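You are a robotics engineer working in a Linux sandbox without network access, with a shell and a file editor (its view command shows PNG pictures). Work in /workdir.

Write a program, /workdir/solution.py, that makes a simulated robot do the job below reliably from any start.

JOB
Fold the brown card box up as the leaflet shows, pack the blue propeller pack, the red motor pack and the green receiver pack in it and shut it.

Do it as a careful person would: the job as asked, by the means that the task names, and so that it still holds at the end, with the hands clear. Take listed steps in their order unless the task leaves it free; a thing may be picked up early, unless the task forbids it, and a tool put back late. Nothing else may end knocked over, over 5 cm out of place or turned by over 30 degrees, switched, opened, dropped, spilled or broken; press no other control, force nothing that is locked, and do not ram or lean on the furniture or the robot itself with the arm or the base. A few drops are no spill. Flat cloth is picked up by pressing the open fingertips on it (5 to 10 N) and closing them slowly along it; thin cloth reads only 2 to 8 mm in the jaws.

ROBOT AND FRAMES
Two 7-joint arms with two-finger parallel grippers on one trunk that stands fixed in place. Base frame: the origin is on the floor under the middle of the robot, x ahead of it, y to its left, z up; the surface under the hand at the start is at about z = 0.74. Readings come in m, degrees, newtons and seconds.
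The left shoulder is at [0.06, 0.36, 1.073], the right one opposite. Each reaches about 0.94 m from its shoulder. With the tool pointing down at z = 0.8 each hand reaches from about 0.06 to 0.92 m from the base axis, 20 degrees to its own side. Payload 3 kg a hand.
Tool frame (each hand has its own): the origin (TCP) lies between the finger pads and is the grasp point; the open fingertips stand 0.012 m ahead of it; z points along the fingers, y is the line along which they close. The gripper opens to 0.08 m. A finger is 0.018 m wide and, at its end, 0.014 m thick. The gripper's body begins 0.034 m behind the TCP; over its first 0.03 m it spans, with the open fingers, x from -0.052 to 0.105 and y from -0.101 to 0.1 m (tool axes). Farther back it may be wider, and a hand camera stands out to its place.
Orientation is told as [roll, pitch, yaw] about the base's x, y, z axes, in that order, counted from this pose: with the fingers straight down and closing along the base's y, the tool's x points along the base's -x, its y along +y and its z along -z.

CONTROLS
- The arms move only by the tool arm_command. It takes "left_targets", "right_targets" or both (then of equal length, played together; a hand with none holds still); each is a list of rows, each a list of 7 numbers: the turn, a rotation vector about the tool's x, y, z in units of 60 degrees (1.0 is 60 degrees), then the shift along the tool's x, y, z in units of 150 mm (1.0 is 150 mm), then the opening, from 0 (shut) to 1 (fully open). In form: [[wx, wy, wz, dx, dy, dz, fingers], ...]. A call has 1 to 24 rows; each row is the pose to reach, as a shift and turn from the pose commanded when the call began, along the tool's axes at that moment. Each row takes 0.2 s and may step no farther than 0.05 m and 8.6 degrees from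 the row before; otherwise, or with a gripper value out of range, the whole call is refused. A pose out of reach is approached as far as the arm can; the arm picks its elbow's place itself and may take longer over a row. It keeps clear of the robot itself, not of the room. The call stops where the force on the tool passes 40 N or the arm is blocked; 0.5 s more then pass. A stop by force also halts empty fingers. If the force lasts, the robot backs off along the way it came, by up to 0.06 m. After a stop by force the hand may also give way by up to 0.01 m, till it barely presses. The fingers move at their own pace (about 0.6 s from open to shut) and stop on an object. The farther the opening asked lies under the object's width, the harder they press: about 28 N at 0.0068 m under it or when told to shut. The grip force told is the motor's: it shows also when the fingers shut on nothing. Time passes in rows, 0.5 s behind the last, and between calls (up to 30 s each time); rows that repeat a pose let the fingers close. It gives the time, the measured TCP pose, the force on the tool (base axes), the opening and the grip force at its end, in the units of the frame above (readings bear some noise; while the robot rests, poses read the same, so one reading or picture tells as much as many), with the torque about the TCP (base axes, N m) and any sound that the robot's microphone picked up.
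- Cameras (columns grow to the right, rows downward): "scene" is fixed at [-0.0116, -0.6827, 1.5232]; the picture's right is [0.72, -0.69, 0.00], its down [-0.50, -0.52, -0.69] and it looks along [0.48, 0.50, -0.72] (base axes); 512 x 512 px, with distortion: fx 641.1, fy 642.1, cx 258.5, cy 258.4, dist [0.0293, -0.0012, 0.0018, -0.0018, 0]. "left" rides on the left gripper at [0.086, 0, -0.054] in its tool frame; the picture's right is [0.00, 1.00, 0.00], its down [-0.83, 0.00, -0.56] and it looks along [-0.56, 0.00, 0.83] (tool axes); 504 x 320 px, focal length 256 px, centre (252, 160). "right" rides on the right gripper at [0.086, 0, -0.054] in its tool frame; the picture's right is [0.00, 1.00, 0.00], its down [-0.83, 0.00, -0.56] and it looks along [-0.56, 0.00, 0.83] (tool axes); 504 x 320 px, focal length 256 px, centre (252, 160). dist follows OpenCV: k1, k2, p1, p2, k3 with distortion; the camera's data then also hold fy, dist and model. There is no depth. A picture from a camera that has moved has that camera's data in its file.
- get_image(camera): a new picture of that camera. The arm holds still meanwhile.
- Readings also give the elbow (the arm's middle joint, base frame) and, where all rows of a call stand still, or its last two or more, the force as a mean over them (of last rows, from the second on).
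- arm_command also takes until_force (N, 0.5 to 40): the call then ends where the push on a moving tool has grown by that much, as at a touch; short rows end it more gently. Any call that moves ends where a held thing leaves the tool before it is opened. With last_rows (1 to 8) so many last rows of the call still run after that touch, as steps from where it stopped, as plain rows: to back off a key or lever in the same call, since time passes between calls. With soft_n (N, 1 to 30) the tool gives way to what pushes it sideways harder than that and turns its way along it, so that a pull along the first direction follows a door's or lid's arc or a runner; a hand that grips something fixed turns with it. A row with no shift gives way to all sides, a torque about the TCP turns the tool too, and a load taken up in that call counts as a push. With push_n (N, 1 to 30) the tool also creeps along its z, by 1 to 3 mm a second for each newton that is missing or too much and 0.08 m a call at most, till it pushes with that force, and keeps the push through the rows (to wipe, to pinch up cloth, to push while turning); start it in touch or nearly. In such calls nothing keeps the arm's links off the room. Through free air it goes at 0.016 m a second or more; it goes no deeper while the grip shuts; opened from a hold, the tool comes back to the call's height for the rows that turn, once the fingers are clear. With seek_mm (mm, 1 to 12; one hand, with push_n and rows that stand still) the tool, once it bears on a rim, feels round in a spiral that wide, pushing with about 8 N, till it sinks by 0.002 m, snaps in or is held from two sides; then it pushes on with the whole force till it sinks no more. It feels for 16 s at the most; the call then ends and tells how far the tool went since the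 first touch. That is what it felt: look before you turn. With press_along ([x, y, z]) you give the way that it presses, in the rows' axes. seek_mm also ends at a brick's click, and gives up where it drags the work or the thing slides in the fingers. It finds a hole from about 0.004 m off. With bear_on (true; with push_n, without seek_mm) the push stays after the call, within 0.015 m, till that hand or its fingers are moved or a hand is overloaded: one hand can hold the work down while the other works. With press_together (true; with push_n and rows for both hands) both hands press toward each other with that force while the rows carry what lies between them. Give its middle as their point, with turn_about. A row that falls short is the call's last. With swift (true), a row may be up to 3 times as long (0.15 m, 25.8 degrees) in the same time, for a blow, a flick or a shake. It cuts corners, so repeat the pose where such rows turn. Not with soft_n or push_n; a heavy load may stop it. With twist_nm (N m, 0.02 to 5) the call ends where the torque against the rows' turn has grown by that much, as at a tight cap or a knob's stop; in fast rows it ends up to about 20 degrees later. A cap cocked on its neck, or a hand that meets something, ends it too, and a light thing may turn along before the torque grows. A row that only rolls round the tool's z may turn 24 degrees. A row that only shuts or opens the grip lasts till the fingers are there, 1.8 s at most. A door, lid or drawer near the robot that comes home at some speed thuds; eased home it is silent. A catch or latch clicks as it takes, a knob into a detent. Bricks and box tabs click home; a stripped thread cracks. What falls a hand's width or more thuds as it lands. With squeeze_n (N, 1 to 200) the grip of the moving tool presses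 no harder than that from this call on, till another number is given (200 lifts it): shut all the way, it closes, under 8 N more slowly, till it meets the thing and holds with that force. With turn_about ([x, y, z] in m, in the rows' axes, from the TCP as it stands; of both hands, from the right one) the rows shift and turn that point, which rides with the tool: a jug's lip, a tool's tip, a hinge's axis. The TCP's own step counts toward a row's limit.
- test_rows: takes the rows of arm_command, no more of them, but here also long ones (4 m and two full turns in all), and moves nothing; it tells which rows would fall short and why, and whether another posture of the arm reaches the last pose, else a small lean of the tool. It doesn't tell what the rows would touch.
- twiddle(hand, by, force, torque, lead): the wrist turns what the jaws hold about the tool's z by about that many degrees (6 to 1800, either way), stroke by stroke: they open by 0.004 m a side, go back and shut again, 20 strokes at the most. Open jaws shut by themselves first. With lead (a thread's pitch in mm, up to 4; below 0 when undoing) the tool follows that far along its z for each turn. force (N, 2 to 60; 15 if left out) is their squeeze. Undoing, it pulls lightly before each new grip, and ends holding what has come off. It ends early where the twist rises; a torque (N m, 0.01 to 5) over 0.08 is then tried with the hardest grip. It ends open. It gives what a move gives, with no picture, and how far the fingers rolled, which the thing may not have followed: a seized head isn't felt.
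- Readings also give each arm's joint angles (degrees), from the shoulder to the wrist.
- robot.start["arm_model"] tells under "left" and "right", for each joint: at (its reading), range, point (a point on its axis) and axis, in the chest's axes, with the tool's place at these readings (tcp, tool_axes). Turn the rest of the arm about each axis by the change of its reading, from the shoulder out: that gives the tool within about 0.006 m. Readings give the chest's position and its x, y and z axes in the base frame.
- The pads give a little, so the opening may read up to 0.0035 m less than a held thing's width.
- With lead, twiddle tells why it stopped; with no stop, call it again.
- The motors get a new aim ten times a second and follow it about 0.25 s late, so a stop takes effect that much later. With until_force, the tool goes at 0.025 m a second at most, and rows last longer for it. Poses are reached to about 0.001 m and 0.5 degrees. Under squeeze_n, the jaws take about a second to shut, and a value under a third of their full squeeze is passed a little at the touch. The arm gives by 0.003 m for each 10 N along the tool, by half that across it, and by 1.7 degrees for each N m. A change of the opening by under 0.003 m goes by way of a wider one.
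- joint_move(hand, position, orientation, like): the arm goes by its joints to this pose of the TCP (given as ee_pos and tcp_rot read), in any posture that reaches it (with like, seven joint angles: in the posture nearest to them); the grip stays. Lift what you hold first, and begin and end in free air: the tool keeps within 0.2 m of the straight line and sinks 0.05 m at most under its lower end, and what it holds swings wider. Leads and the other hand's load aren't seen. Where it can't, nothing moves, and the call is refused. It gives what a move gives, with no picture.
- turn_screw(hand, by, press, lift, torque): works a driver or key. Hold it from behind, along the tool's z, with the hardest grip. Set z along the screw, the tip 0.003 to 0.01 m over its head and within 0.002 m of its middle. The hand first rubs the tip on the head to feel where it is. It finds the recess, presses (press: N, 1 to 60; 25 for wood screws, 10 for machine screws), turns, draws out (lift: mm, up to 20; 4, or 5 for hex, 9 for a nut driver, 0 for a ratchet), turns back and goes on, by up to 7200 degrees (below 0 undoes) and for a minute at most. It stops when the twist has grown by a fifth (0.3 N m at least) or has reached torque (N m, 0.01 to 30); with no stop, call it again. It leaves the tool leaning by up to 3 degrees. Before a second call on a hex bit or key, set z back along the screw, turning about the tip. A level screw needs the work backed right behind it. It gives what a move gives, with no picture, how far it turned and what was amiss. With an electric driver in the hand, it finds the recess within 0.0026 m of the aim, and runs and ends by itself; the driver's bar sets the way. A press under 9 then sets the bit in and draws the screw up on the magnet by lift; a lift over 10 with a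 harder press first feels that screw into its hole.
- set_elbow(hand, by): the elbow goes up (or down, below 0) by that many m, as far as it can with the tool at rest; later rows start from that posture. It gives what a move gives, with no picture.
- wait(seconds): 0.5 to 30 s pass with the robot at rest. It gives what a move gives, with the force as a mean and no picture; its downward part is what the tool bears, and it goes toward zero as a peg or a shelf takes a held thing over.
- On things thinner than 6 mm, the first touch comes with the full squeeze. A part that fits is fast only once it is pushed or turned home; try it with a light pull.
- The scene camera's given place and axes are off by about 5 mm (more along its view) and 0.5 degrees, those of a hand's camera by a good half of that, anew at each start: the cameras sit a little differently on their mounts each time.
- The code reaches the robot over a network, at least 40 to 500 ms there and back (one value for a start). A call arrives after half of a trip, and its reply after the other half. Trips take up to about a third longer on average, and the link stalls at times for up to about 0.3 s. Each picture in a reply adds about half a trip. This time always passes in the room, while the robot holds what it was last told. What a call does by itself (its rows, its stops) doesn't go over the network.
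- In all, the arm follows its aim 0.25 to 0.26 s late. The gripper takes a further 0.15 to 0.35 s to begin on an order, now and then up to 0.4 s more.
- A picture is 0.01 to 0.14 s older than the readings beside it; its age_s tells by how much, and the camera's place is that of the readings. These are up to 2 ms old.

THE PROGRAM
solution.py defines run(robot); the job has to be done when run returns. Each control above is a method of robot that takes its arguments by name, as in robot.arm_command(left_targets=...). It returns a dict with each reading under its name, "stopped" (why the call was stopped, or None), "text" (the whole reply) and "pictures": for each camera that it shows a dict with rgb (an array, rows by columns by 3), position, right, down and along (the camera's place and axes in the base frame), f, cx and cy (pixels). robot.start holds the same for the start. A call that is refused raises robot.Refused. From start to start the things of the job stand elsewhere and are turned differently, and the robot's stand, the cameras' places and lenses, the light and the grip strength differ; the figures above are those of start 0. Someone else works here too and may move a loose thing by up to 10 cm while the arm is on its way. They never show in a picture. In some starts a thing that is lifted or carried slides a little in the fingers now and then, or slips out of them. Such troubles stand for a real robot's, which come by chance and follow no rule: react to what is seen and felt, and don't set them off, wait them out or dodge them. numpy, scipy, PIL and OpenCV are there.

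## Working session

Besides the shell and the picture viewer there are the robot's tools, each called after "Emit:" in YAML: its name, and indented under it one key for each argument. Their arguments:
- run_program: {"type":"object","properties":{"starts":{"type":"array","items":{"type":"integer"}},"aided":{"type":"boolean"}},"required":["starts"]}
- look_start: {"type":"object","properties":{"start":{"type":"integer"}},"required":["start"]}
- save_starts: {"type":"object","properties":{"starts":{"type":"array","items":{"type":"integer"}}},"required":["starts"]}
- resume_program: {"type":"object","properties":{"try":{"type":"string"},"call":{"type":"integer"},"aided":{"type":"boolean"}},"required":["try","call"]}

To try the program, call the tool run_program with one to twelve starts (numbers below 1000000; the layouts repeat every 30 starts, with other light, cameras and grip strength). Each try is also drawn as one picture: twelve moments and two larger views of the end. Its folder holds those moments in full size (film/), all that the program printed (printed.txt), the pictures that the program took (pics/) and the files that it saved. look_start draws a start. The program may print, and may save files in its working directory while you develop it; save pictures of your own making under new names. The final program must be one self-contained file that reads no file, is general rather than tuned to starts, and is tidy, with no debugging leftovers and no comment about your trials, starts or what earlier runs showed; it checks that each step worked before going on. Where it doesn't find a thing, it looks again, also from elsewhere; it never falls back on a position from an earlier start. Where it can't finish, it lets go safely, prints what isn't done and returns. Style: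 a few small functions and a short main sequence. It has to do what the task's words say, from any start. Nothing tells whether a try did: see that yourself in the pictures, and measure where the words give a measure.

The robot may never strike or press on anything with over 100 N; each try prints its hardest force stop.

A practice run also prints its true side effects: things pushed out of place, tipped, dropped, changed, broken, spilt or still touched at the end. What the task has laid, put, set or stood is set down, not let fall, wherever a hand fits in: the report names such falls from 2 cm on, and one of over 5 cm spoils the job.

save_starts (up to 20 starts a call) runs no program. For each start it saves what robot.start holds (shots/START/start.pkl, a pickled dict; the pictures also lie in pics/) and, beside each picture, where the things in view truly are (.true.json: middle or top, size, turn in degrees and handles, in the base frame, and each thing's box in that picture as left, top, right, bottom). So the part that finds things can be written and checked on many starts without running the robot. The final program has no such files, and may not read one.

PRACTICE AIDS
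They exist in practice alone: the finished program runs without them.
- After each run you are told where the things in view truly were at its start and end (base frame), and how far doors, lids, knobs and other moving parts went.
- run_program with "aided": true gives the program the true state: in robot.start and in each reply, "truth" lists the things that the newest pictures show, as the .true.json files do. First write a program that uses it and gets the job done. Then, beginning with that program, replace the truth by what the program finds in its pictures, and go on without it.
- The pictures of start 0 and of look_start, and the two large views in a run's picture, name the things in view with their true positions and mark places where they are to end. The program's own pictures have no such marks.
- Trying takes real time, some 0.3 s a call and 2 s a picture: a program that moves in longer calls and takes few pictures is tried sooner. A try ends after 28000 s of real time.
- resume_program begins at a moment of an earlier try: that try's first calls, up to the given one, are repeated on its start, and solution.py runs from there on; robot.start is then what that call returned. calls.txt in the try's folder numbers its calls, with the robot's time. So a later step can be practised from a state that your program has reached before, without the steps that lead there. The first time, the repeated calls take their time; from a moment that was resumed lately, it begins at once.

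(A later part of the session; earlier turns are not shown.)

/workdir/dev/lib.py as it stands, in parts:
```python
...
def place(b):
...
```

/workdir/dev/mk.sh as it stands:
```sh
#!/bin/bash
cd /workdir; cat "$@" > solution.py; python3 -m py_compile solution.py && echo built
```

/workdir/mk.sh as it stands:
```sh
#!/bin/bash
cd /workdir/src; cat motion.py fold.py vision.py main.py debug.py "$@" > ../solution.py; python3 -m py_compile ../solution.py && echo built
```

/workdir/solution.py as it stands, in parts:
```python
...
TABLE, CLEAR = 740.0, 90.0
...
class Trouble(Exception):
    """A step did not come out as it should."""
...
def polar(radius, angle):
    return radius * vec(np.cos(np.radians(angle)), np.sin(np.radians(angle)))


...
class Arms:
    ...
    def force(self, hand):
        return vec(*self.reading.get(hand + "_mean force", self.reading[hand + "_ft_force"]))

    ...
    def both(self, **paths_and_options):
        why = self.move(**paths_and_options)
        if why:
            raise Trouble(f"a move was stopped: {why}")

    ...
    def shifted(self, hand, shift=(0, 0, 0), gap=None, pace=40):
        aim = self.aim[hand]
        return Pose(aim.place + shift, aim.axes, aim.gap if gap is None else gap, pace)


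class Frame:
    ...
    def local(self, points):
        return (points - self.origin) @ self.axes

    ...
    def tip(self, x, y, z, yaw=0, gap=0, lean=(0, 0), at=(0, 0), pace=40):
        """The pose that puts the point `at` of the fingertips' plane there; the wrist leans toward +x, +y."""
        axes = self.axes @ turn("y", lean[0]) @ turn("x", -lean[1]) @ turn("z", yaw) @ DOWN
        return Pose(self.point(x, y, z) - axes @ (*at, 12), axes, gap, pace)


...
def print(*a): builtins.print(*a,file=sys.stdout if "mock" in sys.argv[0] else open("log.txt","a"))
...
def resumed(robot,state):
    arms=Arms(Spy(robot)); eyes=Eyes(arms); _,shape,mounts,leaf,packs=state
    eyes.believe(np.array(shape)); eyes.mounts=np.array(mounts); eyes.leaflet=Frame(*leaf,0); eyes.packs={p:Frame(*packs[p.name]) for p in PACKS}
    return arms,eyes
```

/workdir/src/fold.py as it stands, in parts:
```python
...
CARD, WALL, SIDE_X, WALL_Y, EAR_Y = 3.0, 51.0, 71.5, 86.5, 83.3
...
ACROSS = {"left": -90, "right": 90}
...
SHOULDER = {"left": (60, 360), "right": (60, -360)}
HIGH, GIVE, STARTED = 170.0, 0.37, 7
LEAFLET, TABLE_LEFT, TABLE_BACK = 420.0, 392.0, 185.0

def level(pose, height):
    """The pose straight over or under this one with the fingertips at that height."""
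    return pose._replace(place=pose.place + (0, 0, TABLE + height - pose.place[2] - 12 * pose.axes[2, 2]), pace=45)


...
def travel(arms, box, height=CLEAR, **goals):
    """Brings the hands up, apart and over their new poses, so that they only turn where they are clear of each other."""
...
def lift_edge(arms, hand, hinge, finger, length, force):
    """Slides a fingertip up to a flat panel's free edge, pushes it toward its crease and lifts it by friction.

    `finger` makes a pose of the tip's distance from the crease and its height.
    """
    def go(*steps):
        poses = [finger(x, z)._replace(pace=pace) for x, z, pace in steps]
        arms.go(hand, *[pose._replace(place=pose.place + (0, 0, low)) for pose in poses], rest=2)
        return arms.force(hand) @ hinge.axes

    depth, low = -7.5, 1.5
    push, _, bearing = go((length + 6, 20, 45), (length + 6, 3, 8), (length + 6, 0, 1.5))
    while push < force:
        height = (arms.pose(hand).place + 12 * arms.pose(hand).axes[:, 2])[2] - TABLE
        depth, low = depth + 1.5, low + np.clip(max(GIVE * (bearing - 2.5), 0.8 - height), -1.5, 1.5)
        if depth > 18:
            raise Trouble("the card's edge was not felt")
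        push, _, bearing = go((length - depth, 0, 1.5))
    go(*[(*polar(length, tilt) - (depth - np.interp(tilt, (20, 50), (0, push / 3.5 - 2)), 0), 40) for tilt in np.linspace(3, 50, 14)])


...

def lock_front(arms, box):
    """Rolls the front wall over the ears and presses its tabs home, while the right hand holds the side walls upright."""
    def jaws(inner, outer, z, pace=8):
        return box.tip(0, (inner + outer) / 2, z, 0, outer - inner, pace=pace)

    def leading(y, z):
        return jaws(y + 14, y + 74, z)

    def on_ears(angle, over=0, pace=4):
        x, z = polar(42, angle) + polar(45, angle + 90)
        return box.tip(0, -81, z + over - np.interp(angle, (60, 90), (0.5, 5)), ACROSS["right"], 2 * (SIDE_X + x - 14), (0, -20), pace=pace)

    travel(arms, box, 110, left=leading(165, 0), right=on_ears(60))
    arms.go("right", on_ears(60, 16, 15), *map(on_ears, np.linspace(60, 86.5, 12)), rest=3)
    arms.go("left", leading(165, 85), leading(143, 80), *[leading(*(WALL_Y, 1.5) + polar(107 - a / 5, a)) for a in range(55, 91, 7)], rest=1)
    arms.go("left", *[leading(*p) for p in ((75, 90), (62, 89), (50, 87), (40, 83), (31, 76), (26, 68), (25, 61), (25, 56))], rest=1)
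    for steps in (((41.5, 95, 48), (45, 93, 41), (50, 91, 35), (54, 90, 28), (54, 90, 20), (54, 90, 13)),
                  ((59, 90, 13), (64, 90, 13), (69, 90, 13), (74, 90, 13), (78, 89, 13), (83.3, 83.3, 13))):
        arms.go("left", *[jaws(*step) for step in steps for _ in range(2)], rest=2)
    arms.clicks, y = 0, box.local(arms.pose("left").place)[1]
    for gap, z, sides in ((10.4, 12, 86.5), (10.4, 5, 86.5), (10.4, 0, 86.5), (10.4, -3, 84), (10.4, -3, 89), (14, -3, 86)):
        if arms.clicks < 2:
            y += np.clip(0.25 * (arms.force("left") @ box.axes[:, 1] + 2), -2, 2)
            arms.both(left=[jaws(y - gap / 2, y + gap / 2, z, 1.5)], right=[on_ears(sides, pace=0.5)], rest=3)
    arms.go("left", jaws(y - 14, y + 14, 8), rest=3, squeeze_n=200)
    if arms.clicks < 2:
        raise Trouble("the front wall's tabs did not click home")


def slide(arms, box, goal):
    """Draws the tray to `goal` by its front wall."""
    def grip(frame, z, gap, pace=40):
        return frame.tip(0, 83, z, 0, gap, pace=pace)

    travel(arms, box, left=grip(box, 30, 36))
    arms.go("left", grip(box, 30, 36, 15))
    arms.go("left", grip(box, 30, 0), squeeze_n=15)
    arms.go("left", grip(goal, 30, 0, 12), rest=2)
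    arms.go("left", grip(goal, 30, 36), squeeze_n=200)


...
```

```bash
cd /workdir; cat dev/l.sh; for s in 9 23 3 19 27 6 15; do echo == $s; grep -n "lock_front" runs/100_start$s/log.txt | cut -c1-200 | head -16; done
```

```text
# run start from to
sed -n "$3,$4p" /workdir/runs/$1_start$2/log.txt | sed -E 's/  +/ /g; s/\[ /[/g; s/ \]/]/g; s/ (rfe|lfe|rs|ls|rbe|lbe|fw)=(88|89|9[0-4])//g' | cut -c1-${5:-220}
== 9
135:[150] lock_front:339 R[  0.9 -82.5  49.5] g31.5/0 F[-2  0 22] b[ 0  0 -1]0 fs=82 iw=11 wt=12 ffe=93 FW=48 ns=84 
136:[151] lock_front:340 L[ -0.7 131.   90.3] g59.7/0 F[ 0  0 -1] rF[-2 -1 23] b[ 0  0 -1]0 fs=82 iw=13 wt=15 ffe=93 FW=80 ns=84 
137:[152] lock_front:341 L[ 0.2 70.1 57. ] g59.9/0 F[-1  1  3] rF[-1  0 21] b[ 0  0 -1]0 fs=82 iw=41 wt=49 ffe=102 FW=92 ns=84 nfe=104 
138:[153] lock_front:344 L[ 1.2 71.4 12.5] g36.8/4 F[ 0 -3  0] rF[-1  0 19] b[ 0  1 -1]0 fs=85 iw=105 wt=37 FW=89 ns=85 
139:[154] lock_front:344 L[ 0.9 85.5 12.3] g30.3/26 F[ 1 -5  0] rF[ 1  0 16] b[-1 12 -1]0 fbe=77 fs=86 iw=122 wt=27 FW=90 nbe=77 ns=88 
140:[155] lock_front:349 L[ 0.8 85.9 12.5] g30.1/25 F[ 0 -3  2] R[  1.4 -82.8  47.1] g29.4/0 F[ 1 -1 15] b[-1 13 -1]0 fbe=76 fs=87 iw=126 wt=23 FW=90 nbe=76 ns=88 
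141:[156] lock_front:349 L[ 1.  86.3 12.5] g29.7/25 F[-4  1 15] R[  1.1 -82.9  46.6] g29.5/0 F[ 1 -2 14] b[-1 13 -1]0 fbe=76 fs=87 iw=127 wt=22 FW=90 nbe=76 ns=88 
142:[157] lock_front:349 L[ 3.2 91.6 11.8] g14.7/23 F[-10  14  30] R[  0.8 -83.7  46.3] g28.3/0 F[ 1 -3 13] b[ 0 11 -1]-1 fbe=78 fs=88 iw=125 wt=46 FW=90 nbe=77 ns=88 
143:[158] lock_front:349 L[ 3.4 92.  11.2] g12.7/15 F[-6 16 31] R[  0.6 -84.3  46.7] g30.6/0 F[ 1 -7 10] b[ 0 11 -1]-1 fbe=77 fs=88 iw=121 wt=53 FW=90 nbe=76 ns=88 
144:[159] lock_front:349 L[ 3.8 92.  10.9] g12.3/11 F[-6 11 30] R[  0.4 -83.4  44.5] g25.1/0 F[ 0 -1 14] b[ 0 10 -1]-1 fbe=80 fs=90 iw=118 wt=57 FW=90 nbe=79 ns=90 
145:[160] lock_front:349 L[ 4.  90.2  9.3] g17.0/17 F[-3  1 24] R[  0.6 -83.3  46.1] g28.1/0 F[-1 -4 14] b[ 0 10 -1]-1 fbe=80 fs=88 iw=95 wt=75 FW=89 nbe=79 ns=88 
146:[161] lock_front:350 L[ 2.6 92.2  9.8] g27.9/1 F[ 2 -2  5] rF[-1 -3 15] b[ 0 10 -1]-1 fbe=80 fs=88 iw=94 wt=73 FW=89 nbe=79 ns=88 
== 23
119:[133] lock_front:339 R[ -0.1 -79.8  48.2] g28.1/0 F[-2  1 21] b[1 0 0]0 fs=85 ns=87 FW=43 wt=20 iw=4 
120:[134] lock_front:340 L[ -0.5 130.9  91.8] g60.0/0 F[1 2 1] rF[-1  1 21] b[1 0 0]0 fs=85 ns=87 FW=76 wt=28 iw=7 
121:[135] lock_front:341 L[-0.8 69.3 57.5] g60.1/0 F[0 0 2] rF[-3  0 19] b[ 1 -1  0]0 fs=86 ns=87 FW=89 wt=69 ffe=95 iw=21 
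122:[136] lock_front:344 L[-1.  72.4 13.4] g36.7/1 F[ 0 -2  1] rF[-3  1 19] b[ 1 -1  0]0 fs=86 ns=87 FW=88 wt=60 fbe=93 iw=88 
123:[137] lock_front:344 L[-0.6 83.1 13.2] g8.6/35 F[-1 -4  0] rF[-1  1 17] b[1 0 2]0 t1 fs=88 ns=88 FW=90 bw=1 wt=61 fbe=94 nbe=93 iw=118 
124:[138] lock_front:349 L[-0.6 82.8 12.7] g10.6/2 F[ 0 -2  0] R[  0.1 -80.1  47.2] g27.6/0 F[-1  1 17] b[1 0 0]0 t1 fs=88 ns=88 FW=90 wt=58 fbe=93 iw=120 
125:[139] lock_front:349 L[-0.3 82.5 10.6] g10.8/2 F[ 0  2 12] R[  0.1 -79.9  47. ] g27.2/0 F[ 0  1 17] b[1 0 0]0 fs=88 ns=88 FW=90 wt=60 fbe=93 iw=117 
126:[140] lock_front:349 L[ 0.1 82.6 10. ] g11.4/4 F[-4  3 24] R[  0.1 -80.   46.8] g27.1/0 F[ 0  0 15] b[1 0 0]0 fs=88 ns=88 FW=90 wt=67 fbe=93 iw=110 
127:[141] lock_front:349 L[ 0.2 82.6  9.7] g11.5/5 F[-6  2 30] R[  0.8 -79.5  48.3] g32.0/0 F[ 3  1 13] b[1 0 0]0 fs=88 ns=88 FW=90 wt=70 fbe=95 nbe=95 iw=107 
128:[142] lock_front:349 L[ 0.4 82.6  9.7] g11.5/5 F[-3 -1 29] R[  0.2 -79.6  45.3] g25.2/0 F[-2  0 18] b[1 0 0]0 fs=91 ns=92 FW=90 wt=70 fbe=96 nbe=94 iw=107 
129:[143] lock_front:349 L[ 0.  82.3  9.7] g13.6/0 F[-5 -3 29] R[  0.3 -80.4  47.2] g29.2/0 F[ 2  0 14] b[1 0 0]0 fs=88 ns=89 FW=90 wt=70 fbe=95 nbe=94 iw=106 
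130:[144] lock_front:350 L[-0.4 84.4 10.3] g27.8/0 F[ 0 -2  4] rF[ 1  1 15] b[1 0 0]0 fs=88 ns=89 FW=89 wt=69 fbe=95 nbe=94 iw=101 
== 3
130:[145] lock_front:339 R[  0.7 -81.4  49.3] g32.9/0 F[-6 -1 26] b[1 0 0]-0 fs=82 iw=5 wt=17 FW=46 ns=86 
131:[146] lock_front:340 L[ -0.2 130.5  90.5] g60.0/0 F[1 1 1] rF[-3  1 21] b[1 0 0]-0 fs=85 iw=6 wt=22 FW=79 ns=89 
132:[147] lock_front:341 L[ 0.1 68.6 56.7] g60.0/0 F[0 1 2] rF[-3  1 21] b[1 0 0]-0 fs=86 ffe=97 iw=21 wt=68 FW=91 nfe=94 ns=89 
133:[148] lock_front:344 L[-0.2 72.1 11.2] g41.0/18 F[ 0 -2  0] rF[-4  1 20] b[2 3 0]-0 fs=86 iw=84 wt=52 FW=87 nbe=85 ns=89 
134:[149] lock_front:344 L[ 0.5 81.5 12.5] g37.1/32 F[ 0 -5  0] rF[-1 -1 18] b[ 1 11  0]-0 fs=87 fbe=78 iw=109 wt=30 FW=88 nbe=75 ns=91 
135:[150] lock_front:349 L[ 0.8 83.7 12.7] g29.8/31 F[-3  4  3] R[  1.8 -82.9  46.1] g28.7/0 F[ 0 -2 18] b[ 1 11  0]-0 fs=87 fbe=77 iw=132 wt=17 FW=90 nbe=74 ns=91 
136:[151] lock_front:349 L[ 2.6 86.2 12.3] g10.7/3 F[1 2 0] R[  2.  -84.   48.5] g29.4/0 F[ 0 -1  6] b[3 3 1]-0 fs=88 fbe=86 iw=120 wt=58 FW=90 nbe=83 ns=90 ['stopped in row 6 (left hand): the held th
137:[152] lock_front:349 L[ 2.8 85.3 10.9] g11.6/7 F[ 0 13 14] R[  2.2 -81.7  45.4] g28.0/0 F[ 1 -2 21] b[3 3 0]-0 fs=89 iw=116 wt=60 FW=90 nbe=86 ns=92 
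138:[153] lock_front:349 L[ 3.  85.6 10.4] g10.8/10 F[-2 11 22] R[  2.1 -81.4  45.3] g28.1/0 F[ 1 -2 20] b[3 3 0]-0 fs=89 iw=112 wt=65 FW=90 nbe=86 ns=92 
139:[154] lock_front:349 L[ 3.2 85.3  8.8] g25.5/0 F[0 0 2] R[  3.4 -82.5  49. ] g33.7/0 F[ 0 -1  9] b[4 3 0]-0 fs=89 iw=100 wt=79 FW=90 nbe=86 ns=89 ['heard: click, click', 'stopped in row 4 (left ha
140:[155] lock_front:349 L[ 3.8 85.   8.9] g11.4/4 F[ 0  5 22] R[  2.5 -80.9  46.5] g32.0/0 F[ 7 -2 18] b[4 3 0]-0 fs=91 iw=100 wt=79 FW=90 ns=90 
141:[156] lock_front:350 L[ 1.  86.4  9.2] g28.6/0 F[1 0 3] rF[ 5 -1 19] b[4 3 0]-0 fs=91 iw=100 wt=79 FW=90 ns=90 
== 19
123:[137] lock_front:339 R[  1.4 -80.7  47.8] g28.0/0 F[-3  0 18] b[1 0 0]0 fs=87 ns=87 iw=3 wt=19 FW=47 
124:[138] lock_front:340 L[ -0.5 131.   90.4] g59.8/0 F[0 0 1] rF[-3 -1 18] b[1 0 0]0 fs=87 ns=87 iw=4 wt=24 FW=79 
125:[139] lock_front:341 L[-0.7 67.9 57.6] g60.0/0 F[3 0 2] rF[-2 -1 16] b[1 0 0]0 fs=88 ns=88 nfe=93 iw=17 wt=70 FW=91 
126:[140] lock_front:344 L[-0.5 71.8 13.3] g36.5/1 F[ 0 -2  1] rF[-2 -1 16] b[1 0 0]0 fs=88 ns=88 iw=70 wt=79 FW=88 
127:[141] lock_front:344 L[-0.8 82.9 12.2] g9.2/28 F[1 0 0] rF[-1  0 15] b[1 0 2]0 t1 nbe=95 fs=88 ns=88 iw=106 wt=74 FW=90 
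128:[142] lock_front:349 L[-0.5 83.  11.9] g11.1/0 F[ 0 -1  0] R[  1.8 -80.4  47. ] g27.3/0 F[-1  1 15] b[1 0 0]0 nbe=95 fs=88 ns=88 iw=106 wt=73 FW=90 
129:[143] lock_front:349 L[-0.  82.4  9.2] g11.2/1 F[-4  3 11] R[  1.9 -80.6  46.9] g27.2/0 F[ 0  0 14] b[1 0 0]0 nbe=95 fs=89 ns=89 iw=103 wt=76 FW=90 
130:[144] lock_front:349 L[ 0.2 82.2  8.7] g11.4/2 F[-6  2 19] R[  1.9 -80.7  46.8] g27.0/0 F[ 1  0 14] b[1 0 0]0 nbe=95 fs=89 ns=89 iw=99 wt=80 FW=90 ['heard: click, click']
131:[145] lock_front:350 L[-0.3 83.   9. ] g28.3/0 F[-1 -1  3] rF[-2  0 15] b[1 0 0]0 nbe=95 fs=89 ns=89 iw=99 wt=80 FW=90 
== 27
157:[175] lock_front:339 R[ -0.  -79.7  48.2] g27.2/0 F[-1  0 18] b[0 0 0]-0 ns=88 fs=86 iw=5 FW=48 wt=17 
158:[176] lock_front:340 L[  0.6 129.   89.6] g59.9/0 F[1 1 0] rF[ 0  0 17] b[0 0 0]-0 ns=88 fs=87 iw=6 FW=81 wt=21 
159:[177] lock_front:341 L[ 0.3 69.6 56. ] g59.9/0 F[ 1 -1  2] rF[-2  0 16] b[0 0 0]-0 ns=88 fs=88 iw=17 FW=90 wt=73 ffe=93 
160:[178] lock_front:344 L[-1.3 72.2 12.5] g36.2/1 F[ 0 -2  1] rF[-2  0 16] b[0 0 0]-0 ns=88 fs=88 iw=68 FW=88 wt=81 
161:[179] lock_front:344 L[-0.8 85.2 11.8] g9.1/27 F[0 1 0] rF[ 0 -1 16] b[0 2 0]-0 ns=88 fs=88 iw=105 FW=90 wt=75 
162:[180] lock_front:349 L[-0.1 85.5 12.4] g10.6/1 F[ 0 -1  0] R[ -0.1 -79.9  47.3] g27.0/0 F[ 0  0 16] b[0 2 0]-0 ns=88 fs=88 iw=105 FW=90 wt=75 
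163:[181] lock_front:349 L[ 0.6 85.   8.9] g10.5/1 F[-1  0  7] R[ -0.1 -80.   47.2] g26.7/0 F[ 0 -1 15] b[0 2 0]-0 ns=89 fs=89 iw=100 FW=90 wt=79 
164:[182] lock_front:349 L[ 0.7 84.6  8.7] g10.5/1 F[-4  3 17] R[ -0.1 -80.1  47.2] g26.7/0 F[ 1 -1 15] b[1 2 0]-0 ns=89 fs=89 iw=99 FW=90 wt=80 ['heard: click, click']
165:[183] lock_front:350 L[ 0.4 85.3  9. ] g27.7/0 F[1 0 3] rF[ 0 -1 16] b[1 2 0]-0 ns=89 fs=89 iw=99 FW=90 wt=80 
== 6
138:[154] lock_front:339 R[  2.5 -79.8  48.2] g28.2/0 F[-6  0 23] b[ 1  0 -1]0 fs=86 ns=88 FW=46 wt=17 iw=6 
139:[155] lock_front:340 L[  0.1 130.5  90.1] g59.7/0 F[1 1 0] rF[-5 -2 23] b[ 2  0 -1]0 fs=87 ns=88 FW=79 wt=22 iw=7 
140:[156] lock_front:341 L[ 1.5 69.5 55.6] g59.8/1 F[ 1 -1  2] rF[-4 -1 22] b[ 2  0 -1]0 fs=88 ns=88 FW=88 wt=76 iw=17 
141:[157] lock_front:344 L[ 0.7 71.6 11.6] g36.2/1 F[ 1 -2  0] rF[-4 -1 22] b[ 2  0 -1]0 fs=88 ns=88 FW=88 wt=82 iw=66 
142:[158] lock_front:344 L[ 1.1 83.4 12.1] g9.0/35 F[-2  1  0] rF[-2 -1 22] b[3 0 0]0 t1 fs=88 ns=88 FW=90 wt=74 iw=106 
143:[159] lock_front:349 L[ 1.3 83.7 11.6] g10.8/1 F[ 0 -1  0] R[  3.9 -79.7  47.3] g27.7/0 F[-2  0 21] b[ 3  0 -1]0 fs=88 ns=88 FW=90 wt=73 iw=106 
144:[160] lock_front:349 L[ 1.7 83.1  8.7] g10.4/1 F[-3 -1 10] R[  3.9 -79.9  47. ] g27.6/0 F[-1  0 20] b[ 3  0 -1]0 fs=89 ns=89 FW=90 wt=80 iw=99 ['heard: click, click']
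145:[161] lock_front:350 L[ 1.7 84.6  9. ] g28.5/0 F[-2 -1  5] rF[-1 -1 20] b[ 3  0 -1]0 fs=89 ns=89 FW=90 wt=80 iw=99 
== 15
174:[193] lock_front:339 R[  0.2 -79.   44.6] g30.2/1 F[-3  0 16] b[-1 -5  0]-3 fs=65 FW=46 ns=92 fbe=84 wt=17 nfe=93 iw=6 
175:[194] lock_front:340 L[ -0.  130.6  90.8] g59.9/0 F[1 1 0] rF[-1  1 15] b[-1 -5  0]-3 fs=65 FW=76 ns=92 fbe=83 wt=21 nfe=93 iw=7 
176:[195] lock_front:341 L[ 0.9 66.6 60.1] g59.8/0 F[-3  3 10] rF[ 0 -1 15] b[-1 -5  0]-3 fs=77 FW=91 ffe=133 ns=92 fbe=83 wt=64 nfe=93 iw=20 
177:[196] lock_front:344 L[ 2.5 62.4 54. ] g55.2/0 F[-1  3  7] rF[0 0 6] b[-1 -5  0]-3 fs=85 FW=90 ffe=136 ns=92 fbe=83 wt=71 nfe=93 iw=20 nbe=93 ['stopped in row 9 (left hand): the force on the tool 
```

```bash
cd /workdir; sed -n '150,176p' runs/100_start15/log.txt | cut -c1-230; grep SEE runs/100_start15/log.txt | cut -c1-200; cat runs/100_start15/printed.txt | head; ls runs/100_start15 runs/100_start15/pics | head -80
```

```text
[167] fold_ear:308 lF[-2  2 27] R[ 68.1 -45.9  35.1] g14.9/1 F[1 0 0] b[ 0 -1  0]-0 fs=87 ns=62 fbe=166 nfe=93 
[168] fold_ear:309 lF[-1  3 27] R[ 74.1 -97.5  83.4] g56.5/0 F[0 0 0] b[ 0 -1  0]-0 fs=64 nfe=93 
[169] travel:182 L[ 12.1 101.2 170.2] g79.7/0 F[ 0 -1  0] R[  20.4 -188.7  169.7] g79.7/0 F[0 0 0] b[ 0 -1  0]-0 fs=64 nfe=93 
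SEE[171] box True 0.97 [371.6 -94.6  -1.6] err [-0.1  0.9  0.1] fbe89/88 G[228 113] R[116 188] B[185 164]
[172] travel:182 L[ -0.7 209.1  89.6] g0.1/30 F[ 0 -1 -1] R[  2.  -15.2  89.1] g79.7/0 F[-1  0  1] b[0 0 0]-0 fs=64 ns=62 nfe=93 
[173] pin:194 R[ -0.7 -15.8   5.8] g79.7/0 F[-4 -2 24] b[0 0 0]-0 fs=62 ns=61 nfe=93 
[174] pin:197 R[ -0.7 -15.8   5.8] g79.7/0 F[-5 -2 30] b[0 0 0]-0 fs=62 ns=61 nfe=93 
[175] lift_edge:241 L[ -1.2 208.7   1.7] g0.1/29 F[0 0 0] rF[-5 -2 30] b[0 0 0]-0 fs=62 ns=61 nfe=93 
[176] lift_edge:247 L[ -0.8 209.4   1. ] g0.1/30 F[0 0 0] rF[-5 -2 30] b[0 0 0]-0 fs=62 ns=61 nfe=93 
[177] lift_edge:247 L[ -0.1 208.2   0.6] g0.1/29 F[-1  2  3] rF[-5 -2 30] b[0 0 0]-0 fs=62 ns=61 nfe=93 
[178] lift_edge:247 L[ -0.7 207.1   0.7] g0.1/30 F[0 3 3] rF[-5 -2 30] b[0 0 0]-0 fs=62 ns=61 nfe=93 
[179] lift_edge:247 L[ -0.5 204.6   1. ] g0.1/30 F[0 0 0] rF[-5 -2 30] b[0 0 0]-0 fs=62 ns=61 nfe=93 
[180] lift_edge:247 L[ -0.7 202.7   0.7] g0.1/29 F[0 0 0] rF[-5 -2 30] b[0 0 0]-0 fs=62 ns=61 nfe=93 
[181] lift_edge:247 L[ -0.5 202.4   0.6] g0.1/29 F[-1  2  3] rF[-4 -3 30] b[0 0 0]-0 fs=62 ns=61 nfe=93 
[182] lift_edge:247 L[ -0.7 201.7   0.6] g0.1/30 F[-1  6  1] rF[-4 -2 30] b[0 0 0]-0 fs=62 ns=61 nfe=93 
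[183] lift_edge:247 L[ -0.7 201.6   0.6] g0.1/30 F[-1 10  2] rF[-4 -2 30] b[0 0 0]-0 fs=62 ns=61 nfe=93 
[184] lift_edge:248 L[ -0.  183.2  37. ] g0.1/29 F[0 5 2] rF[-4 -3 30] b[0 0 0]-0 fs=62 FW=5 ns=61 wt=27 nfe=93 iw=16 
[185] crack:258 L[ -1.1 210.8   9.8] g0.1/30 F[0 0 0] rF[ 0 -3 29] b[0 0 0]-0 fs=62 FW=1 ns=61 wt=10 nfe=93 iw=5 
[186] raise_front:321 L[ -0.1 155.   63.5] g0.1/30 F[0 2 0] rF[-1 -1 29] b[ 0 -1  0]-0 fs=62 FW=24 ns=61 wt=36 nfe=93 iw=15 
[187] raise_front:322 L[-0.4 58.7 76. ] g0.1/30 F[1 0 3] rF[-2 -1 30] b[ 0 -1  0]-0 fs=62 FW=96 ffe=113 ns=61 wt=31 nfe=113 iw=12 
[188] raise_front:323 L[ -0.1 184.1 110.1] g0.1/29 F[ 0 -1 -1] rF[ 0 -2 29] b[0 0 0]-0 fs=62 FW=47 ns=61 wt=17 nfe=93 iw=6 
[189] travel:182 L[ 12.1 100.9 168.7] g80.0/0 F[0 0 0] R[  19.7 -189.1  171.2] g79.7/0 F[1 0 0] b[ 0 -1  0]-0 fs=62 FW=47 wt=17 nfe=93 iw=6 
SEE[191] box True 0.94 [371.9 -94.7  -1.6] err [-0.1  1.   0.2] FW46/47 wt20/17 iw4/6 G[228 114] R[115 188] B[185 164]
[192] travel:182 L[ -0.1 210.1 110. ] g59.9/0 F[1 0 0] R[ -2.  -81.9 111.2] g79.7/0 F[1 0 0] b[ 0 -1  0]-0 fs=62 FW=47 ns=61 wt=17 nfe=93 iw=6 
[193] lock_front:339 R[  0.2 -79.   44.6] g30.2/1 F[-3  0 16] b[-1 -5  0]-3 fs=65 FW=46 ns=92 fbe=84 wt=17 nfe=93 iw=6 
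[194] lock_front:340 L[ -0.  130.6  90.8] g59.9/0 F[1 1 0] rF[-1  1 15] b[-1 -5  0]-3 fs=65 FW=76 ns=92 fbe=83 wt=21 nfe=93 iw=7 
[195] lock_front:341 L[ 0.9 66.6 60.1] g59.8/0 F[-3  3 10] rF[ 0 -1 15] b[-1 -5  0]-3 fs=77 FW=91 ffe=133 ns=92 fbe=83 wt=64 nfe=93 iw=20 
SEE[3] find True 1.0 [ 387.3 -247.1   -6.6] err [2.4 0.2 0.1] G[ -6 313]![3.4 0.5] R[-105  218] B[-104  316]
SEE[9] find True 0.99 [ 384.6 -246.1   -6.4] err [-0.4  1.1  0.2] G[ -7 312] R[-106  217] B[-103  315]
SEE[11] green True [ 384.6 -246.1   -6.4] err [-0.4  1.1  0.2] G[ -6 311] R[-106  217] B[-103  315]
SEE[20] green True [ 384.6 -246.1   -6.4] err [-0.5  1.1  0.3] G[188 281] R[-106  217] B[-103  315]
SEE[23] box True 0.99 [ 384.7 -246.2   -6.4] err [-0.3  1.   0.2] G[188 281] R[-106  216] B[-103  315]
SEE[25] blue True [ 384.7 -246.2   -6.4] err [-0.3  1.   0.2] G[188 281] R[-106  216] B[-103  314]
SEE[34] blue True [ 384.7 -246.2   -6.4] err [-0.3  1.1  0.3] G[188 281] R[-106  216] B[141 328]
SEE[37] box True 0.98 [ 384.6 -246.2   -6.5] err [-0.4  1.   0.2] G[188 281] R[-105  216] B[141 328]
SEE[39] red True [ 384.6 -246.2   -6.5] err [-0.4  1.   0.2] G[188 281] R[-105  217] B[141 328]
SEE[48] red True [ 384.6 -246.2   -6.5] err [-0.4  1.   0.2] G[188 282] R[ 69 347] B[141 328]
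SEE[51] box True 0.99 [ 384.6 -246.3   -6.4] err [-0.4  0.9  0.2] G[188 282] R[ 69 348] B[141 328]
SEE[57] box True 0.96 [ 366.7 -244.5   -0.7] err [-0.4  1.1  0.2] G[233 260] R[122 338] B[191 311]
SEE[64] box True 0.96 [368.  -92.9  -0.3] err [-0.3  1.5  0.1] G[234 107] R[123 185] B[192 158]
SEE[84] box True 0.9 [366.2 -94.3  -0.8] err [-0.2  0.7  0.2] fs19/22 G[235 110] R[123 187] B[193 161]
SEE[108] box True 0.91 [370.5 -94.   -1.1] err [-0.4  0.6  0.1] ns23 G[230 111] R[118 187] B[188 162]
SEE[118] box True 0.94 [370.4 -94.   -1. ] err [-0.2  1.4  0. ] fs65/64 G[231 111] R[118 186] B[188 162]
SEE[127] box True 0.96 [372.2 -94.1  -1.5] err [0.2 1.3 0.1] ns63 G[228 112] R[115 188] B[185 163]
SEE[135] box True 0.94 [371.7 -94.3  -1.5] err [-0.   1.1  0.2] nfe41/89 G[228 113] R[116 186] B[185 163]
SEE[143] box True 0.94 [371.8 -94.2  -1.5] err [-0.3  1.1  0.1] nfe90/93 G[228 113] R[115 186] B[185 163]
SEE[153] box True 0.94 [371.8 -94.3  -1.5] err [-0.2  1.1  0.1] ffe90/92 G[228 113] R[115 187] B[186 163]
SEE[163] box True 0.95 [372.  -94.2  -1.5] err [-0.3  1.1  0.1] nbe90/89 G[228 113] R[115 187] B[185 164]
SEE[171] box True 0.97 [371.6 -94.6  -1.6] err [-0.1  0.9  0.1] fbe89/88 G[228 113] R[116 188] B[185 164]
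SEE[191] box True 0.94 [371.9 -94.7  -1.6] err [-0.1  1.   0.2] FW46/47 wt20/17 iw4/6 G[228 114] R[115 188] B[185 164]
SEE[201] box True 0.95 [ 366.4 -104.3   -8. ] err [-0.9  1.   0.4] FW48/49 wt84/39 iw82/8 fs62/65 ns65 G[218 149] R[ 97 211] B[169 194]
runs/100_start15:
calls.txt
film
film.png
joints.txt
log.txt
pics
printed.txt
solution.py
state.txt
views.jsonl

runs/100_start15/pics:
000_left.json
000_left.png
000_right.json
000_right.png
000_scene.json
000_scene.png
002_left.json
002_left.png
003_right.json
003_right.png
006_left.json
006_left.png
007_right.json
007_right.png
009_left.json
009_left.png
010_right.json
010_right.png
013_left.json
013_left.png
025_left.json
025_left.png
027_left.json
027_left.png
028_right.json
028_right.png
031_left.json
031_left.png
043_left.json
043_left.png
045_left.json
045_left.png
046_right.json
046_right.png
049_left.json
049_left.png
060_left.json
060_left.png
063_left.json
063_left.png
064_right.json
064_right.png
070_left.json
070_left.png
071_right.json
071_right.png
080_left.json
080_left.png
081_right.json
081_right.png
104_left.json
104_left.png
105_right.json
105_right.png
132_left.json
132_left.png
133_right.json
133_right.png
144_left.json
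144_left.png
145_right.json
145_right.png
155_left.json
155_left.png
156_right.json
156_right.png
164_left.json
```

```bash
cd /workdir; sed -n '146,150p' runs/100_start9/calls.txt | cut -c1-200; grep '^(148' runs/100_start9/state.txt | cut -c1-400; cat dev/v7.py; cat dev/data.py; cat dev/tr.sh; cat dev/q.sh
```

```text
146 349.5 s arm_command
147 349.8 s get_image
148 350.2 s get_image
149 355.4 s arm_command
150 361.8 s arm_command
(148, [476.11, -191.09, -2.38, 46.04, 21.38, 2.87, 0.0, 0.0, 0.0, 58.88, 0.0, 90.0, 92.9, 58.3, 0.0, 90.01, 92.59], [[-2.32, -0.952, 1.425, -0.057, -0.048, 0.036, -0.366], [-0.742, 0.182, 2.254, -0.051, -0.126, 0.188, -0.008]], [653.0, -267.0], {'green receiver pack': (560.9054565429688, 84.007568359375, 161.14590454101562, (58, 34, 17)), 'red motor pack': (702.3264770507812, 11.037599563598633, 8
import sys; sys.path.insert(0,'dev')
exec(open("dev/v1.py").read().split("if __name__")[0])
def overlay(w,shape):
    im=np.ascontiguousarray(w.rgb.copy()); c=np.dstack([np.uint8(255*w.card)]*3); c[w.seen<0.5]=(0,0,120)
    m=w.silhouette(placed(shape)); e=m-cv2.erode(m,np.ones((3,3)))
    im[e>0]=(255,255,0); c[e>0]=(255,0,0)
    return np.hstack([np.rot90(im,2),np.rot90(c,2)])
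if __name__=='__main__':
    rows=[]
    for a in sys.argv[1:]:
        run,i=a.split(':'); G=groups(glob.glob(f'runs/{run}')[0]); S=true_shapes(G); g=G[int(i)]
        r=[overlay(View(v['cam'],picture(v),np.zeros(7)),S[int(i)]) for v in g]
        rows.append(np.hstack(r+[0*r[0]]*(2-len(r))))
    Image.fromarray(np.vstack(rows)).save('/tmp/m.png')
import json,glob,os,numpy as np
from PIL import Image
def views(run):
    fs=sorted(f for f in glob.glob(run+'/pics/*.png') if not os.path.basename(f).startswith('000_'))
    fs.sort(key=lambda f:int(os.path.basename(f).split('_')[0]))
    V=[json.loads(l) for l in open(run+'/views.jsonl')]
    assert len(V)==len(fs),(len(V),len(fs))
    for v,f in zip(V,fs):
        assert v['cam'] in f; v['file']=f
    return V
def picture(v):
    d=json.load(open(v['file'][:-4]+'.json')); d['rgb']=np.array(Image.open(v['file']).convert('RGB')); return d
def things(v):
    t=v['truth']; t=t.get('things',t) if isinstance(t,dict) else t
    return {x['name'].replace('brown card box ','').replace('left','far').replace('right','near').replace('lid wing','wing').replace('lid flap','flap'):x for x in t or []}
def true_pose(T):
    M={'brown card box':(0,0),'far side':(71.5,0),'near side':(-71.5,0),'front wall':(0,86.5),'back wall':(0,-86.5)}
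    if abs(T.get('back wall',{'now':9})['now'])<3:
        M['lid']=(0,-137.5)
        if abs(T.get('lid',{'now':9})['now'])<3: M.update({'far wing':(67.2,-219),'near wing':(-67.2,-219),'flap':(0,-300.4)})
    if abs(T.get('front wall',{'now':9})['now'])<3: M['wall top']=(0,137.5)
    k=[n for n in M if n in T]
    A=np.array([complex(*M[n]) for n in k]); B=1000*np.array([complex(*T[n].get('pivot',T[n]['centre'])[:2]) for n in k])
    a=np.angle(np.sum((B-B.mean())*np.conj(A-A.mean()))); c=B.mean()-A.mean()*np.exp(1j*a)
    return np.array([c.real,c.imag,np.degrees(a)])
def groups(run):
    """looks taken together"""
    V=views(run); G=[]
    for v in V:
        if G and v['n']==G[-1][-1]['n']+1 and v['cam']=='right' and len(G[-1])==1: G[-1].append(v)
        else: G.append([v])
    return G
def truth_of(g):
    T={}
    for v in g: T.update(things(v))
    return T
# troubles of a run
for d in /workdir/runs/$1_*; do echo "== $(basename $d)"; grep -n -B1 "^While\|^Not done\|^The \|Error" $d/log.txt | grep -v "^--" | sed -E 's/  +/ /g; s/\[ /[/g; s/ (rfe|lfe|rs|ls|rbe|lbe|fw)=(88|89|9[0-4])//g' | cut -c1-${2:-230}; grep -A12 Traceback $d/printed.txt | tail -4; done
cat $(ls -d /workdir/runs/* | tail -${2:-1} | head -1)/log.txt | sed -E 's/  +/ /g; s/\[ /[/g; s/ \]/]/g; s/ (rfe|lfe|lbe|rbe)=(88|89|9[0-4])//g' | cut -c1-${1:-200}
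```

```bash
cd /workdir; cat > dev/res.py <<'E'
"""res.py 'steps expr' RUN_startS@N ...  -> src/tr.py and solution.py"""
import sys,subprocess
S=[]
for a in sys.argv[2:]:
    run,n=a.split('@'); n=int(n)
    st=[eval(l) for l in open(f'/workdir/runs/{run}/state.txt')]
    calls=[l.split() for l in open(f'/workdir/runs/{run}/calls.txt') if l[0].isdigit()]
    off=len(calls)-len(open(f'/workdir/runs/{run}/joints.txt').readlines())
    s=[x for x in st if x[0]+off<=n][-1]
    clock=float([c[1] for c in calls if int(c[0])==n][0])
    J=[eval(l) for l in open(f'/workdir/runs/{run}/joints.txt')][n-off-1]
    S.append((clock,J[1]+J[2],s)); print(a,clock,s[0]+off)
open('/workdir/src/tr.py','w').write(f'''
STATES={S!r}
def run(robot):
    s=robot.start
    arms,eyes=resumed(robot,min(STATES,key=lambda k:abs(k[0]-s['clock'])+np.abs(np.array(k[1])-np.r_[s['left_joint angles'],s['right_joint angles']]).sum())[2])
    try:
        {sys.argv[1]}
    except Trouble as t: print("The test failed:",t)
''')
subprocess.run(['/workdir/mk.sh','tr.py'])
E
python3 - <<'E'
import re
p='/workdir/src/fold.py'; s=open(p).read()
a=s.index('def lock_front'); b=s.index('def slide')
s=s[:a]+'''def tip_height(arms, hand):
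    pose = arms.pose(hand)
    return pose.place[2] + 12 * pose.axes[2, 2] - TABLE


def on_ears(box, angle, over=0, pace=4):
    """The right hand's pose on the two back ears when the side walls stand at that angle."""
    x, z = polar(42, angle) + polar(45, angle + 90)
    return box.tip(0, -84, z + over - np.interp(angle, (60, 90), (0.5, 5)), ACROSS["right"], 2 * (SIDE_X + x - 14), (0, -20), pace=pace)


def hold_sides(arms, box):
    """Presses both back ears down till the side walls stand upright."""
    arms.go("right", on_ears(box, 60, 16, 15), *[on_ears(box, angle) for angle in np.linspace(60, 86.5, 12)], rest=3)
    for _ in range(4):
        excess, spare = tip_height(arms, "right") - EARS_DOWN, GIVE * (33 - arms.force("right")[2])
        if excess > 0.3 and spare > 0.5:
            arms.go("right", arms.shifted("right", (0, 0, -min(1.8 * excess, 3, spare)), pace=1), rest=3)
    if abs(tip_height(arms, "right") - EARS_DOWN) > 1.5:
        raise Trouble("the side walls did not come upright")


def lock_front(arms, box):
    """Rolls the front wall over the ears and presses its tabs home, while the right hand holds the side walls upright."""
    def jaws(inner, outer, z, pace=8):
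        return box.tip(0, (inner + outer) / 2, z, 0, outer - inner, pace=pace)

    def leading(y, z):
        return jaws(y + 14, y + 74, z)

    travel(arms, box, 110, left=leading(165, 0), right=on_ears(box, 60))
    hold_sides(arms, box)
    arms.go("left", leading(165, 85), leading(143, 80), *[leading(*(WALL_Y, 1.5) + polar(107 - a / 5, a)) for a in range(55, 91, 7)], rest=1)
    arms.go("left", *[leading(*p) for p in ((75, 90), (62, 89), (50, 87), (40, 83), (31, 76), (26, 68), (25, 61), (25, 56))], rest=1)
    for steps in (((41.5, 95, 48), (45, 93, 41), (50, 91, 35), (54, 90, 28), (54, 90, 20), (54, 90, 13)),
                  ((59, 90, 13), (64, 90, 13), (69, 90, 13), (74, 90, 13), (78, 89, 13), (83.3, 83.3, 13))):
        arms.go("left", *[jaws(*step) for step in steps for _ in range(2)], rest=2)
    arms.clicks, y = 0, box.local(arms.pose("left").place)[1]
    for gap, z in ((10, 12), (10, 5), (10, 1), (10, -2), (0, 4), (10, 1), (10, -3), (0, 4), (10, 1), (14, -3)):
        if arms.clicks < 2:
            y += np.clip(0.25 * (arms.force("left") @ box.axes[:, 1] + 2), -2, 2)
            ease = np.clip(EARS_DOWN - tip_height(arms, "right"), 0, 1)
            arms.both(left=[jaws(y - gap / 2, y + gap / 2, z, 1.5)], right=[arms.shifted("right", (0, 0, ease))], rest=3)
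    arms.go("left", jaws(y - 14, y + 14, 8), rest=3, squeeze_n=200)
    if arms.clicks < 2:
        raise Trouble("the front wall's tabs did not click home")


'''+s[b:]
s=s.replace('HIGH, GIVE, STARTED = 170.0, 0.37, 7','HIGH, GIVE, STARTED, EARS_DOWN = 170.0, 0.37, 7, 47.8')
s=s.replace('''        height = (arms.pose(hand).place + 12 * arms.pose(hand).axes[:, 2])[2] - TABLE
        depth, low = depth + 1.5, low + np.clip(max(GIVE * (bearing - 2.5), 0.8 - height), -1.5, 1.5)''','''        depth, low = depth + 1.5, low + np.clip(max(GIVE * (bearing - 2.5), 0.8 - tip_height(arms, hand)), -1.5, 1.5)''')
open(p,'w').write(s)
E
python3 dev/res.py "work(arms,eyes,LOCK)" 100_start9@148 100_start23@131 100_start3@143 100_start15@191 100_start6@152 100_start19@135; for s in 3 6 19; do grep -B2 -m1 lock_front runs/100_start$s/log.txt | cut -c1-80; done
```

```text
built
100_start9@148 350.2 148
100_start23@131 310.9 131
100_start3@143 318.5 143
100_start15@191 426.6 191
100_start6@152 338.4 152
100_start19@135 330.0 135
SEE[143] box True 0.97 [ 472.3 -167.1   -2.7] err [0.4 0.3 0.1] FW46/46 wt17/17 
[144] travel:182 L[  0.2 209.3 109.7] g60.2/0 F[1 0 0] R[ -0.4 -80.8 109.7] g80.
[145] lock_front:339 R[  0.7 -81.4  49.3] g32.9/0 F[-6 -1 26] b[1 0 0]-0 fs=82 i
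SEE[152] box True 0.97 [466.4 -31.9  -1.4] err [-0.4 -0.4 -0. ] FW46/46 wt17/17 
[153] travel:182 L[ -0.4 207.7 110.7] g59.9/0 F[ 0  0 -1] R[ -2.4 -82.6 110.4] g
[154] lock_front:339 R[  2.5 -79.8  48.2] g28.2/0 F[-6  0 23] b[ 1  0 -1]0 fs=86
SEE[135] box True 0.98 [ 519.4 -146.    -1.1] err [-0.2 -0.3 -0. ] FW47/47 wt16/
[136] travel:182 L[ -0.6 207.7 110.1] g60.0/0 F[-1  0  0] R[  0.6 -82.7 109. ] g
[137] lock_front:339 R[  1.4 -80.7  47.8] g28.0/0 F[-3  0 18] b[1 0 0]0 fs=87 ns
```

```bash
cd /workdir; python3 - <<'E'
p='/workdir/src/fold.py'; s=open(p).read()
s=s.replace('''def tip_height(arms, hand):
    pose = arms.pose(hand)
    return pose.place[2] + 12 * pose.axes[2, 2] - TABLE


''','')
s=s.replace('''def hold_sides(arms, box):''','''def ears_excess(arms, box):
    """How much higher the back ears are under the right hand's sloping fingertips than with upright side walls."""
    _, y, z = box.local(fingertips(arms.pose("right")))
    return z - 0.36 * (y + EAR_Y) - 45.4


def hold_sides(arms, box):''')
s=s.replace('tip_height(arms, "right") - EARS_DOWN','ears_excess(arms, box)').replace('EARS_DOWN - tip_height(arms, "right")','-ears_excess(arms, box)')
s=s.replace('HIGH, GIVE, STARTED, EARS_DOWN = 170.0, 0.37, 7, 47.8','HIGH, GIVE, STARTED = 170.0, 0.37, 7')
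s=s.replace('0.8 - tip_height(arms, hand))','TABLE + 0.8 - fingertips(arms.pose(hand))[2])')
s=s.replace('''def level(pose, height):''','''def fingertips(pose):
    return pose.place + 12 * pose.axes[:, 2]


def level(pose, height):''').replace('TABLE + height - pose.place[2] - 12 * pose.axes[2, 2]','TABLE + height - fingertips(pose)[2]')
s=s.replace('np.interp(angle, (60, 90), (0.5, 5))','np.interp(angle, (60, 90), (1.5, 6))')
open(p,'w').write(s)
E
python3 dev/res.py "work(arms,eyes,LOCK)" 100_start9@148 100_start23@131 100_start3@143 100_start15@191 100_start6@152 100_start19@135
```

```text
built
100_start9@148 350.2 148
100_start23@131 310.9 131
100_start3@143 318.5 143
100_start15@191 426.6 191
100_start6@152 338.4 152
100_start19@135 330.0 135
```

Emit:
resume_program:
  try: "100_start9"
  call: 148
  aided: true

```text
start 9: the program ran to its end; ended at 361 s after 7 calls; force stops 1, the hardest at 40 N; side effects: none; picture: runs/101_start9/film.png
truly, at the start (base frame, m): brown card box middle [0.502, -0.188, 0.741], turned -177.0 degrees; blue propeller pack middle [0.666, 0.072, 0.749], turned 75.0 degrees; brown card box inside top [0.502, -0.19, 0.743], turned -177.0 degrees; red motor pack middle [0.398, 0.059, 0.75], turned 99.0 degrees; green receiver pack middle [0.561, 0.085, 0.748], turned -19.0 degrees; box leaflet middle [0.749, -0.27, 0.873], turned -90.0 degrees; brown card box left back ear middle [0.605, -0.294, 0.741], turned to 0.0 degrees (shut 90.0, open 0.0); brown card box back wall middle [0.508, -0.3, 0.741], turned to -0.0 degrees (shut 90.0, open 0.0); brown card box left side middle [0.599, -0.183, 0.741], turned to -0.0 degrees (shut 90.0, open 0.0); brown card box left lid wing middle [0.601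, -0.405, 0.741], turned to 0.0 degrees (shut 90.0, open 0.0); brown card box inner wall middle [0.492, -0.019, 0.741], turned to 0.0 degrees (shut 90.0, open 0.0); brown card box lid middle [0.515, -0.407, 0.741], turned to 0.0 degrees (shut 90.0, open 0.0); label carton middle [0.783, -0.325, 1.249], turned -94.0 degrees; brown card box wall top middle [0.494, -0.047, 0.741], turned to -0.0 degrees (shut 90.0, open 0.0); brown card box left front ear middle [0.592, -0.07, 0.741], turned to -0.0 degrees (shut 90.0, open 0.0); brown card box front wall middle [0.495, -0.076, 0.741], turned to -0.0 degrees (shut 90.0, open 0.0)
truly, at the end (base frame, m): brown card box middle [0.461, -0.19, 0.741], turned 180.0 degrees; blue propeller pack middle [0.666, 0.072, 0.749], turned 75.0 degrees; brown card box inside top [0.461, -0.192, 0.743], turned 180.0 degrees; red motor pack middle [0.702, 0.01, 0.75], turned 90.0 degrees; green receiver pack middle [0.561, 0.085, 0.748], turned -19.0 degrees; brown card box front wall middle [0.462, -0.078, 0.742], turned to 0.0 degrees (shut 90.0, open 0.0); brown card box lid middle [0.46, -0.409, 0.742], turned to -0.0 degrees (shut 90.0, open 0.0); brown card box wall top middle [0.462, -0.049, 0.742], turned to 0.0 degrees (shut 90.0, open 0.0); brown card box left lid wing middle [0.546, -0.413, 0.742], turned to 0.3 degrees (shut 90.0, open 0.0); brown card box left front ear middle [0.559, -0.078, 0.742], turned to 0.1 degrees (shut 90.0, open 0.0); brown card box inner wall middle [0.462, -0.02, 0.742], turned to 0.0 degrees (shut 90.0, open 0.0); brown card box back wall middle [0.46, -0.302, 0.742], turned to 0.0 degrees (shut 90.0, open 0.0); brown card box left back ear middle [0.557, -0.303, 0.742], turned to 0.0 degrees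 (shut 90.0, open 0.0); brown card box left side middle [0.558, -0.191, 0.742], turned to 1.2 degrees (shut 90.0, open 0.0); brown card box right lid wing middle [0.373, -0.412, 0.742], turned to 0.2 degrees (shut 90.0, open 0.0); brown card box right front ear middle [0.365, -0.077, 0.742], turned to 0.0 degrees (shut 90.0, open 0.0)
truly, parts that move: brown card box left back ear turns from 90 (shut) to 0 (open) degrees: 0 at the start, 0 to 0.1 on the way, 0 at the end; brown card box back wall turns from 90 (shut) to 0 (open) degrees: -0 at the start, -0.1 to 0.2 on the way, 0 at the end; brown card box left side turns from 90 (shut) to 0 (open) degrees: -0 at the start, -0 to 1.4 on the way, 1.2 at the end; brown card box left lid wing turns from 90 (shut) to 0 (open) degrees: 0 at the start, 0 to 0.3 on the way, 0.3 at the end; brown card box inner wall turns from 90 (shut) to 0 (open) degrees: 0 at the start, 0 to 0.1 on the way, 0 at the end; brown card box lid turns from 90 (shut) to 0 (open) degrees: 0 at the start, -0.1 to 0.1 on the way, -0 at the end; brown card box wall top turns from 90 (shut) to 0 (open) degrees: -0 at the start, -0 to -0 on the way, 0 at the end; brown card box left front ear turns from 90 (shut) to 0 (open) degrees: -0 at the start, -0 to 0.1 on the way, 0.1 at the end
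```

```bash
cd /workdir; bash dev/q.sh
```

```text
[1] travel:186 L[0.7 207.3 110.] g59.6/0 F[0 0 0] R[3.1 -83.6 109.] g80.0/0 F[0 0 0] b[-15 0 0]2 fs=1 
[2] hold_sides:343 R[-1.9 -84.5 40.3] g31.0/0 F[0 0 0] b[-15 0 0]2 fs=1 
While trying to fold the front wall to 90 degrees: the side walls did not come upright
[3] let_go:1008 L[0.6 207.2 109.9] g73.5/0 F[0 0 0] b[-15 0 0]2 fs=1 
[4] let_go:1008 R[-1.9 -84.5 40.4] g44.8/0 F[0 0 0] b[-15 0 0]2 fs=1 
[5] travel:186 L[4.5 102.1 169.4] g79.3/0 F[0 0 0] R[19.2 -190.2 169.9] g79.6/0 F[0 0 0] b[-15 0 0]2 fs=1 
SEE[7] box True 0.56 0.72 [456.6 -190. 0.3] err [-4.7 0.1 0.7] FW20/0 wt25/0 iw4/0 fs38/1 ffe28/0 fbe92/0 ns52 G[105 273] R[247 200] B[210 260]
The test failed: could not fold the front wall to 90 degrees
```

```bash
cd /workdir; grep SEE runs/100_start13/log.txt | cut -c1-200 | tail -12; python3 dev/v7.py 100_start13:17 100_start13:19
```

```text
SEE[107] box True 0.86 [369.1 -94.5  -0.8] err [-0.  -0.2 -0. ] fs63/64 G[167 138] R[233 159] B[182 210]
SEE[117] box True 0.9 [369.9 -94.7  -0.9] err [ 0.3 -0.3  0.2] ns64 G[166 138] R[232 160] B[181 210]
SEE[126] box True 0.91 [369.4 -94.3  -0.9] err [-0.2  0.1  0.1] nfe90/90 G[166 138] R[232 160] B[181 210]
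SEE[135] box True 0.76 [368.6 -95.1  -1. ] err [-0.8 -0.5  0.1] fs51/63 ffe90/90 G[167 139] R[233 161] B[182 211]
SEE[145] box True 0.89 [369.3 -95.   -1. ] err [-0.2 -0.4 -0. ] nbe91/91 G[166 139] R[232 161] B[181 211]
SEE[154] box True 0.78 [369.1 -94.9  -1.2] err [ 0.  -0.5  0.1] fs1/64 fbe0/91 G[166 139] R[232 161] B[181 211]
SEE[183] box True 0.72 [364.4 -95.8  -1. ] err [-0.5 -0.2  0.2] fs0/63 fbe0/91 nfe90/72 G[170 140] R[237 162] B[186 212]
SEE[189] box True 0.73 [365.4 -96.4  -0.5] err [0.1 0.  0.1] fs0/64 fbe0/91 nfe90/72 G[171 139] R[237 160] B[187 211]
SEE[218] box True 0.73 [ 356.8 -102.7   -4.5] err [ 0.3 -0.4 -0.1] fs0/64 fbe0/91 nfe90/70 G[168 158] R[233 183] B[180 230]
SEE[224] box True 0.72 [ 357.4 -102.4   -3.6] err [0.2 0.  0.1] fs0/64 fbe0/91 nfe90/70 G[170 155] R[236 179] B[183 227]
SEE[230] box True 0.72 [ 361.9 -105.4    0.1] err [-0.  -0.1  0. ] fs0/64 fbe0/91 nfe90/70 G[175 147] R[242 167] B[192 218]
SEE[235] box True 0.75 [362.1 -91.   -0.1] err [ 0.2 -0.4 -0.1] fs0/64 fbe0/91 nfe90/70 G[175 133] R[242 153] B[192 204]
```

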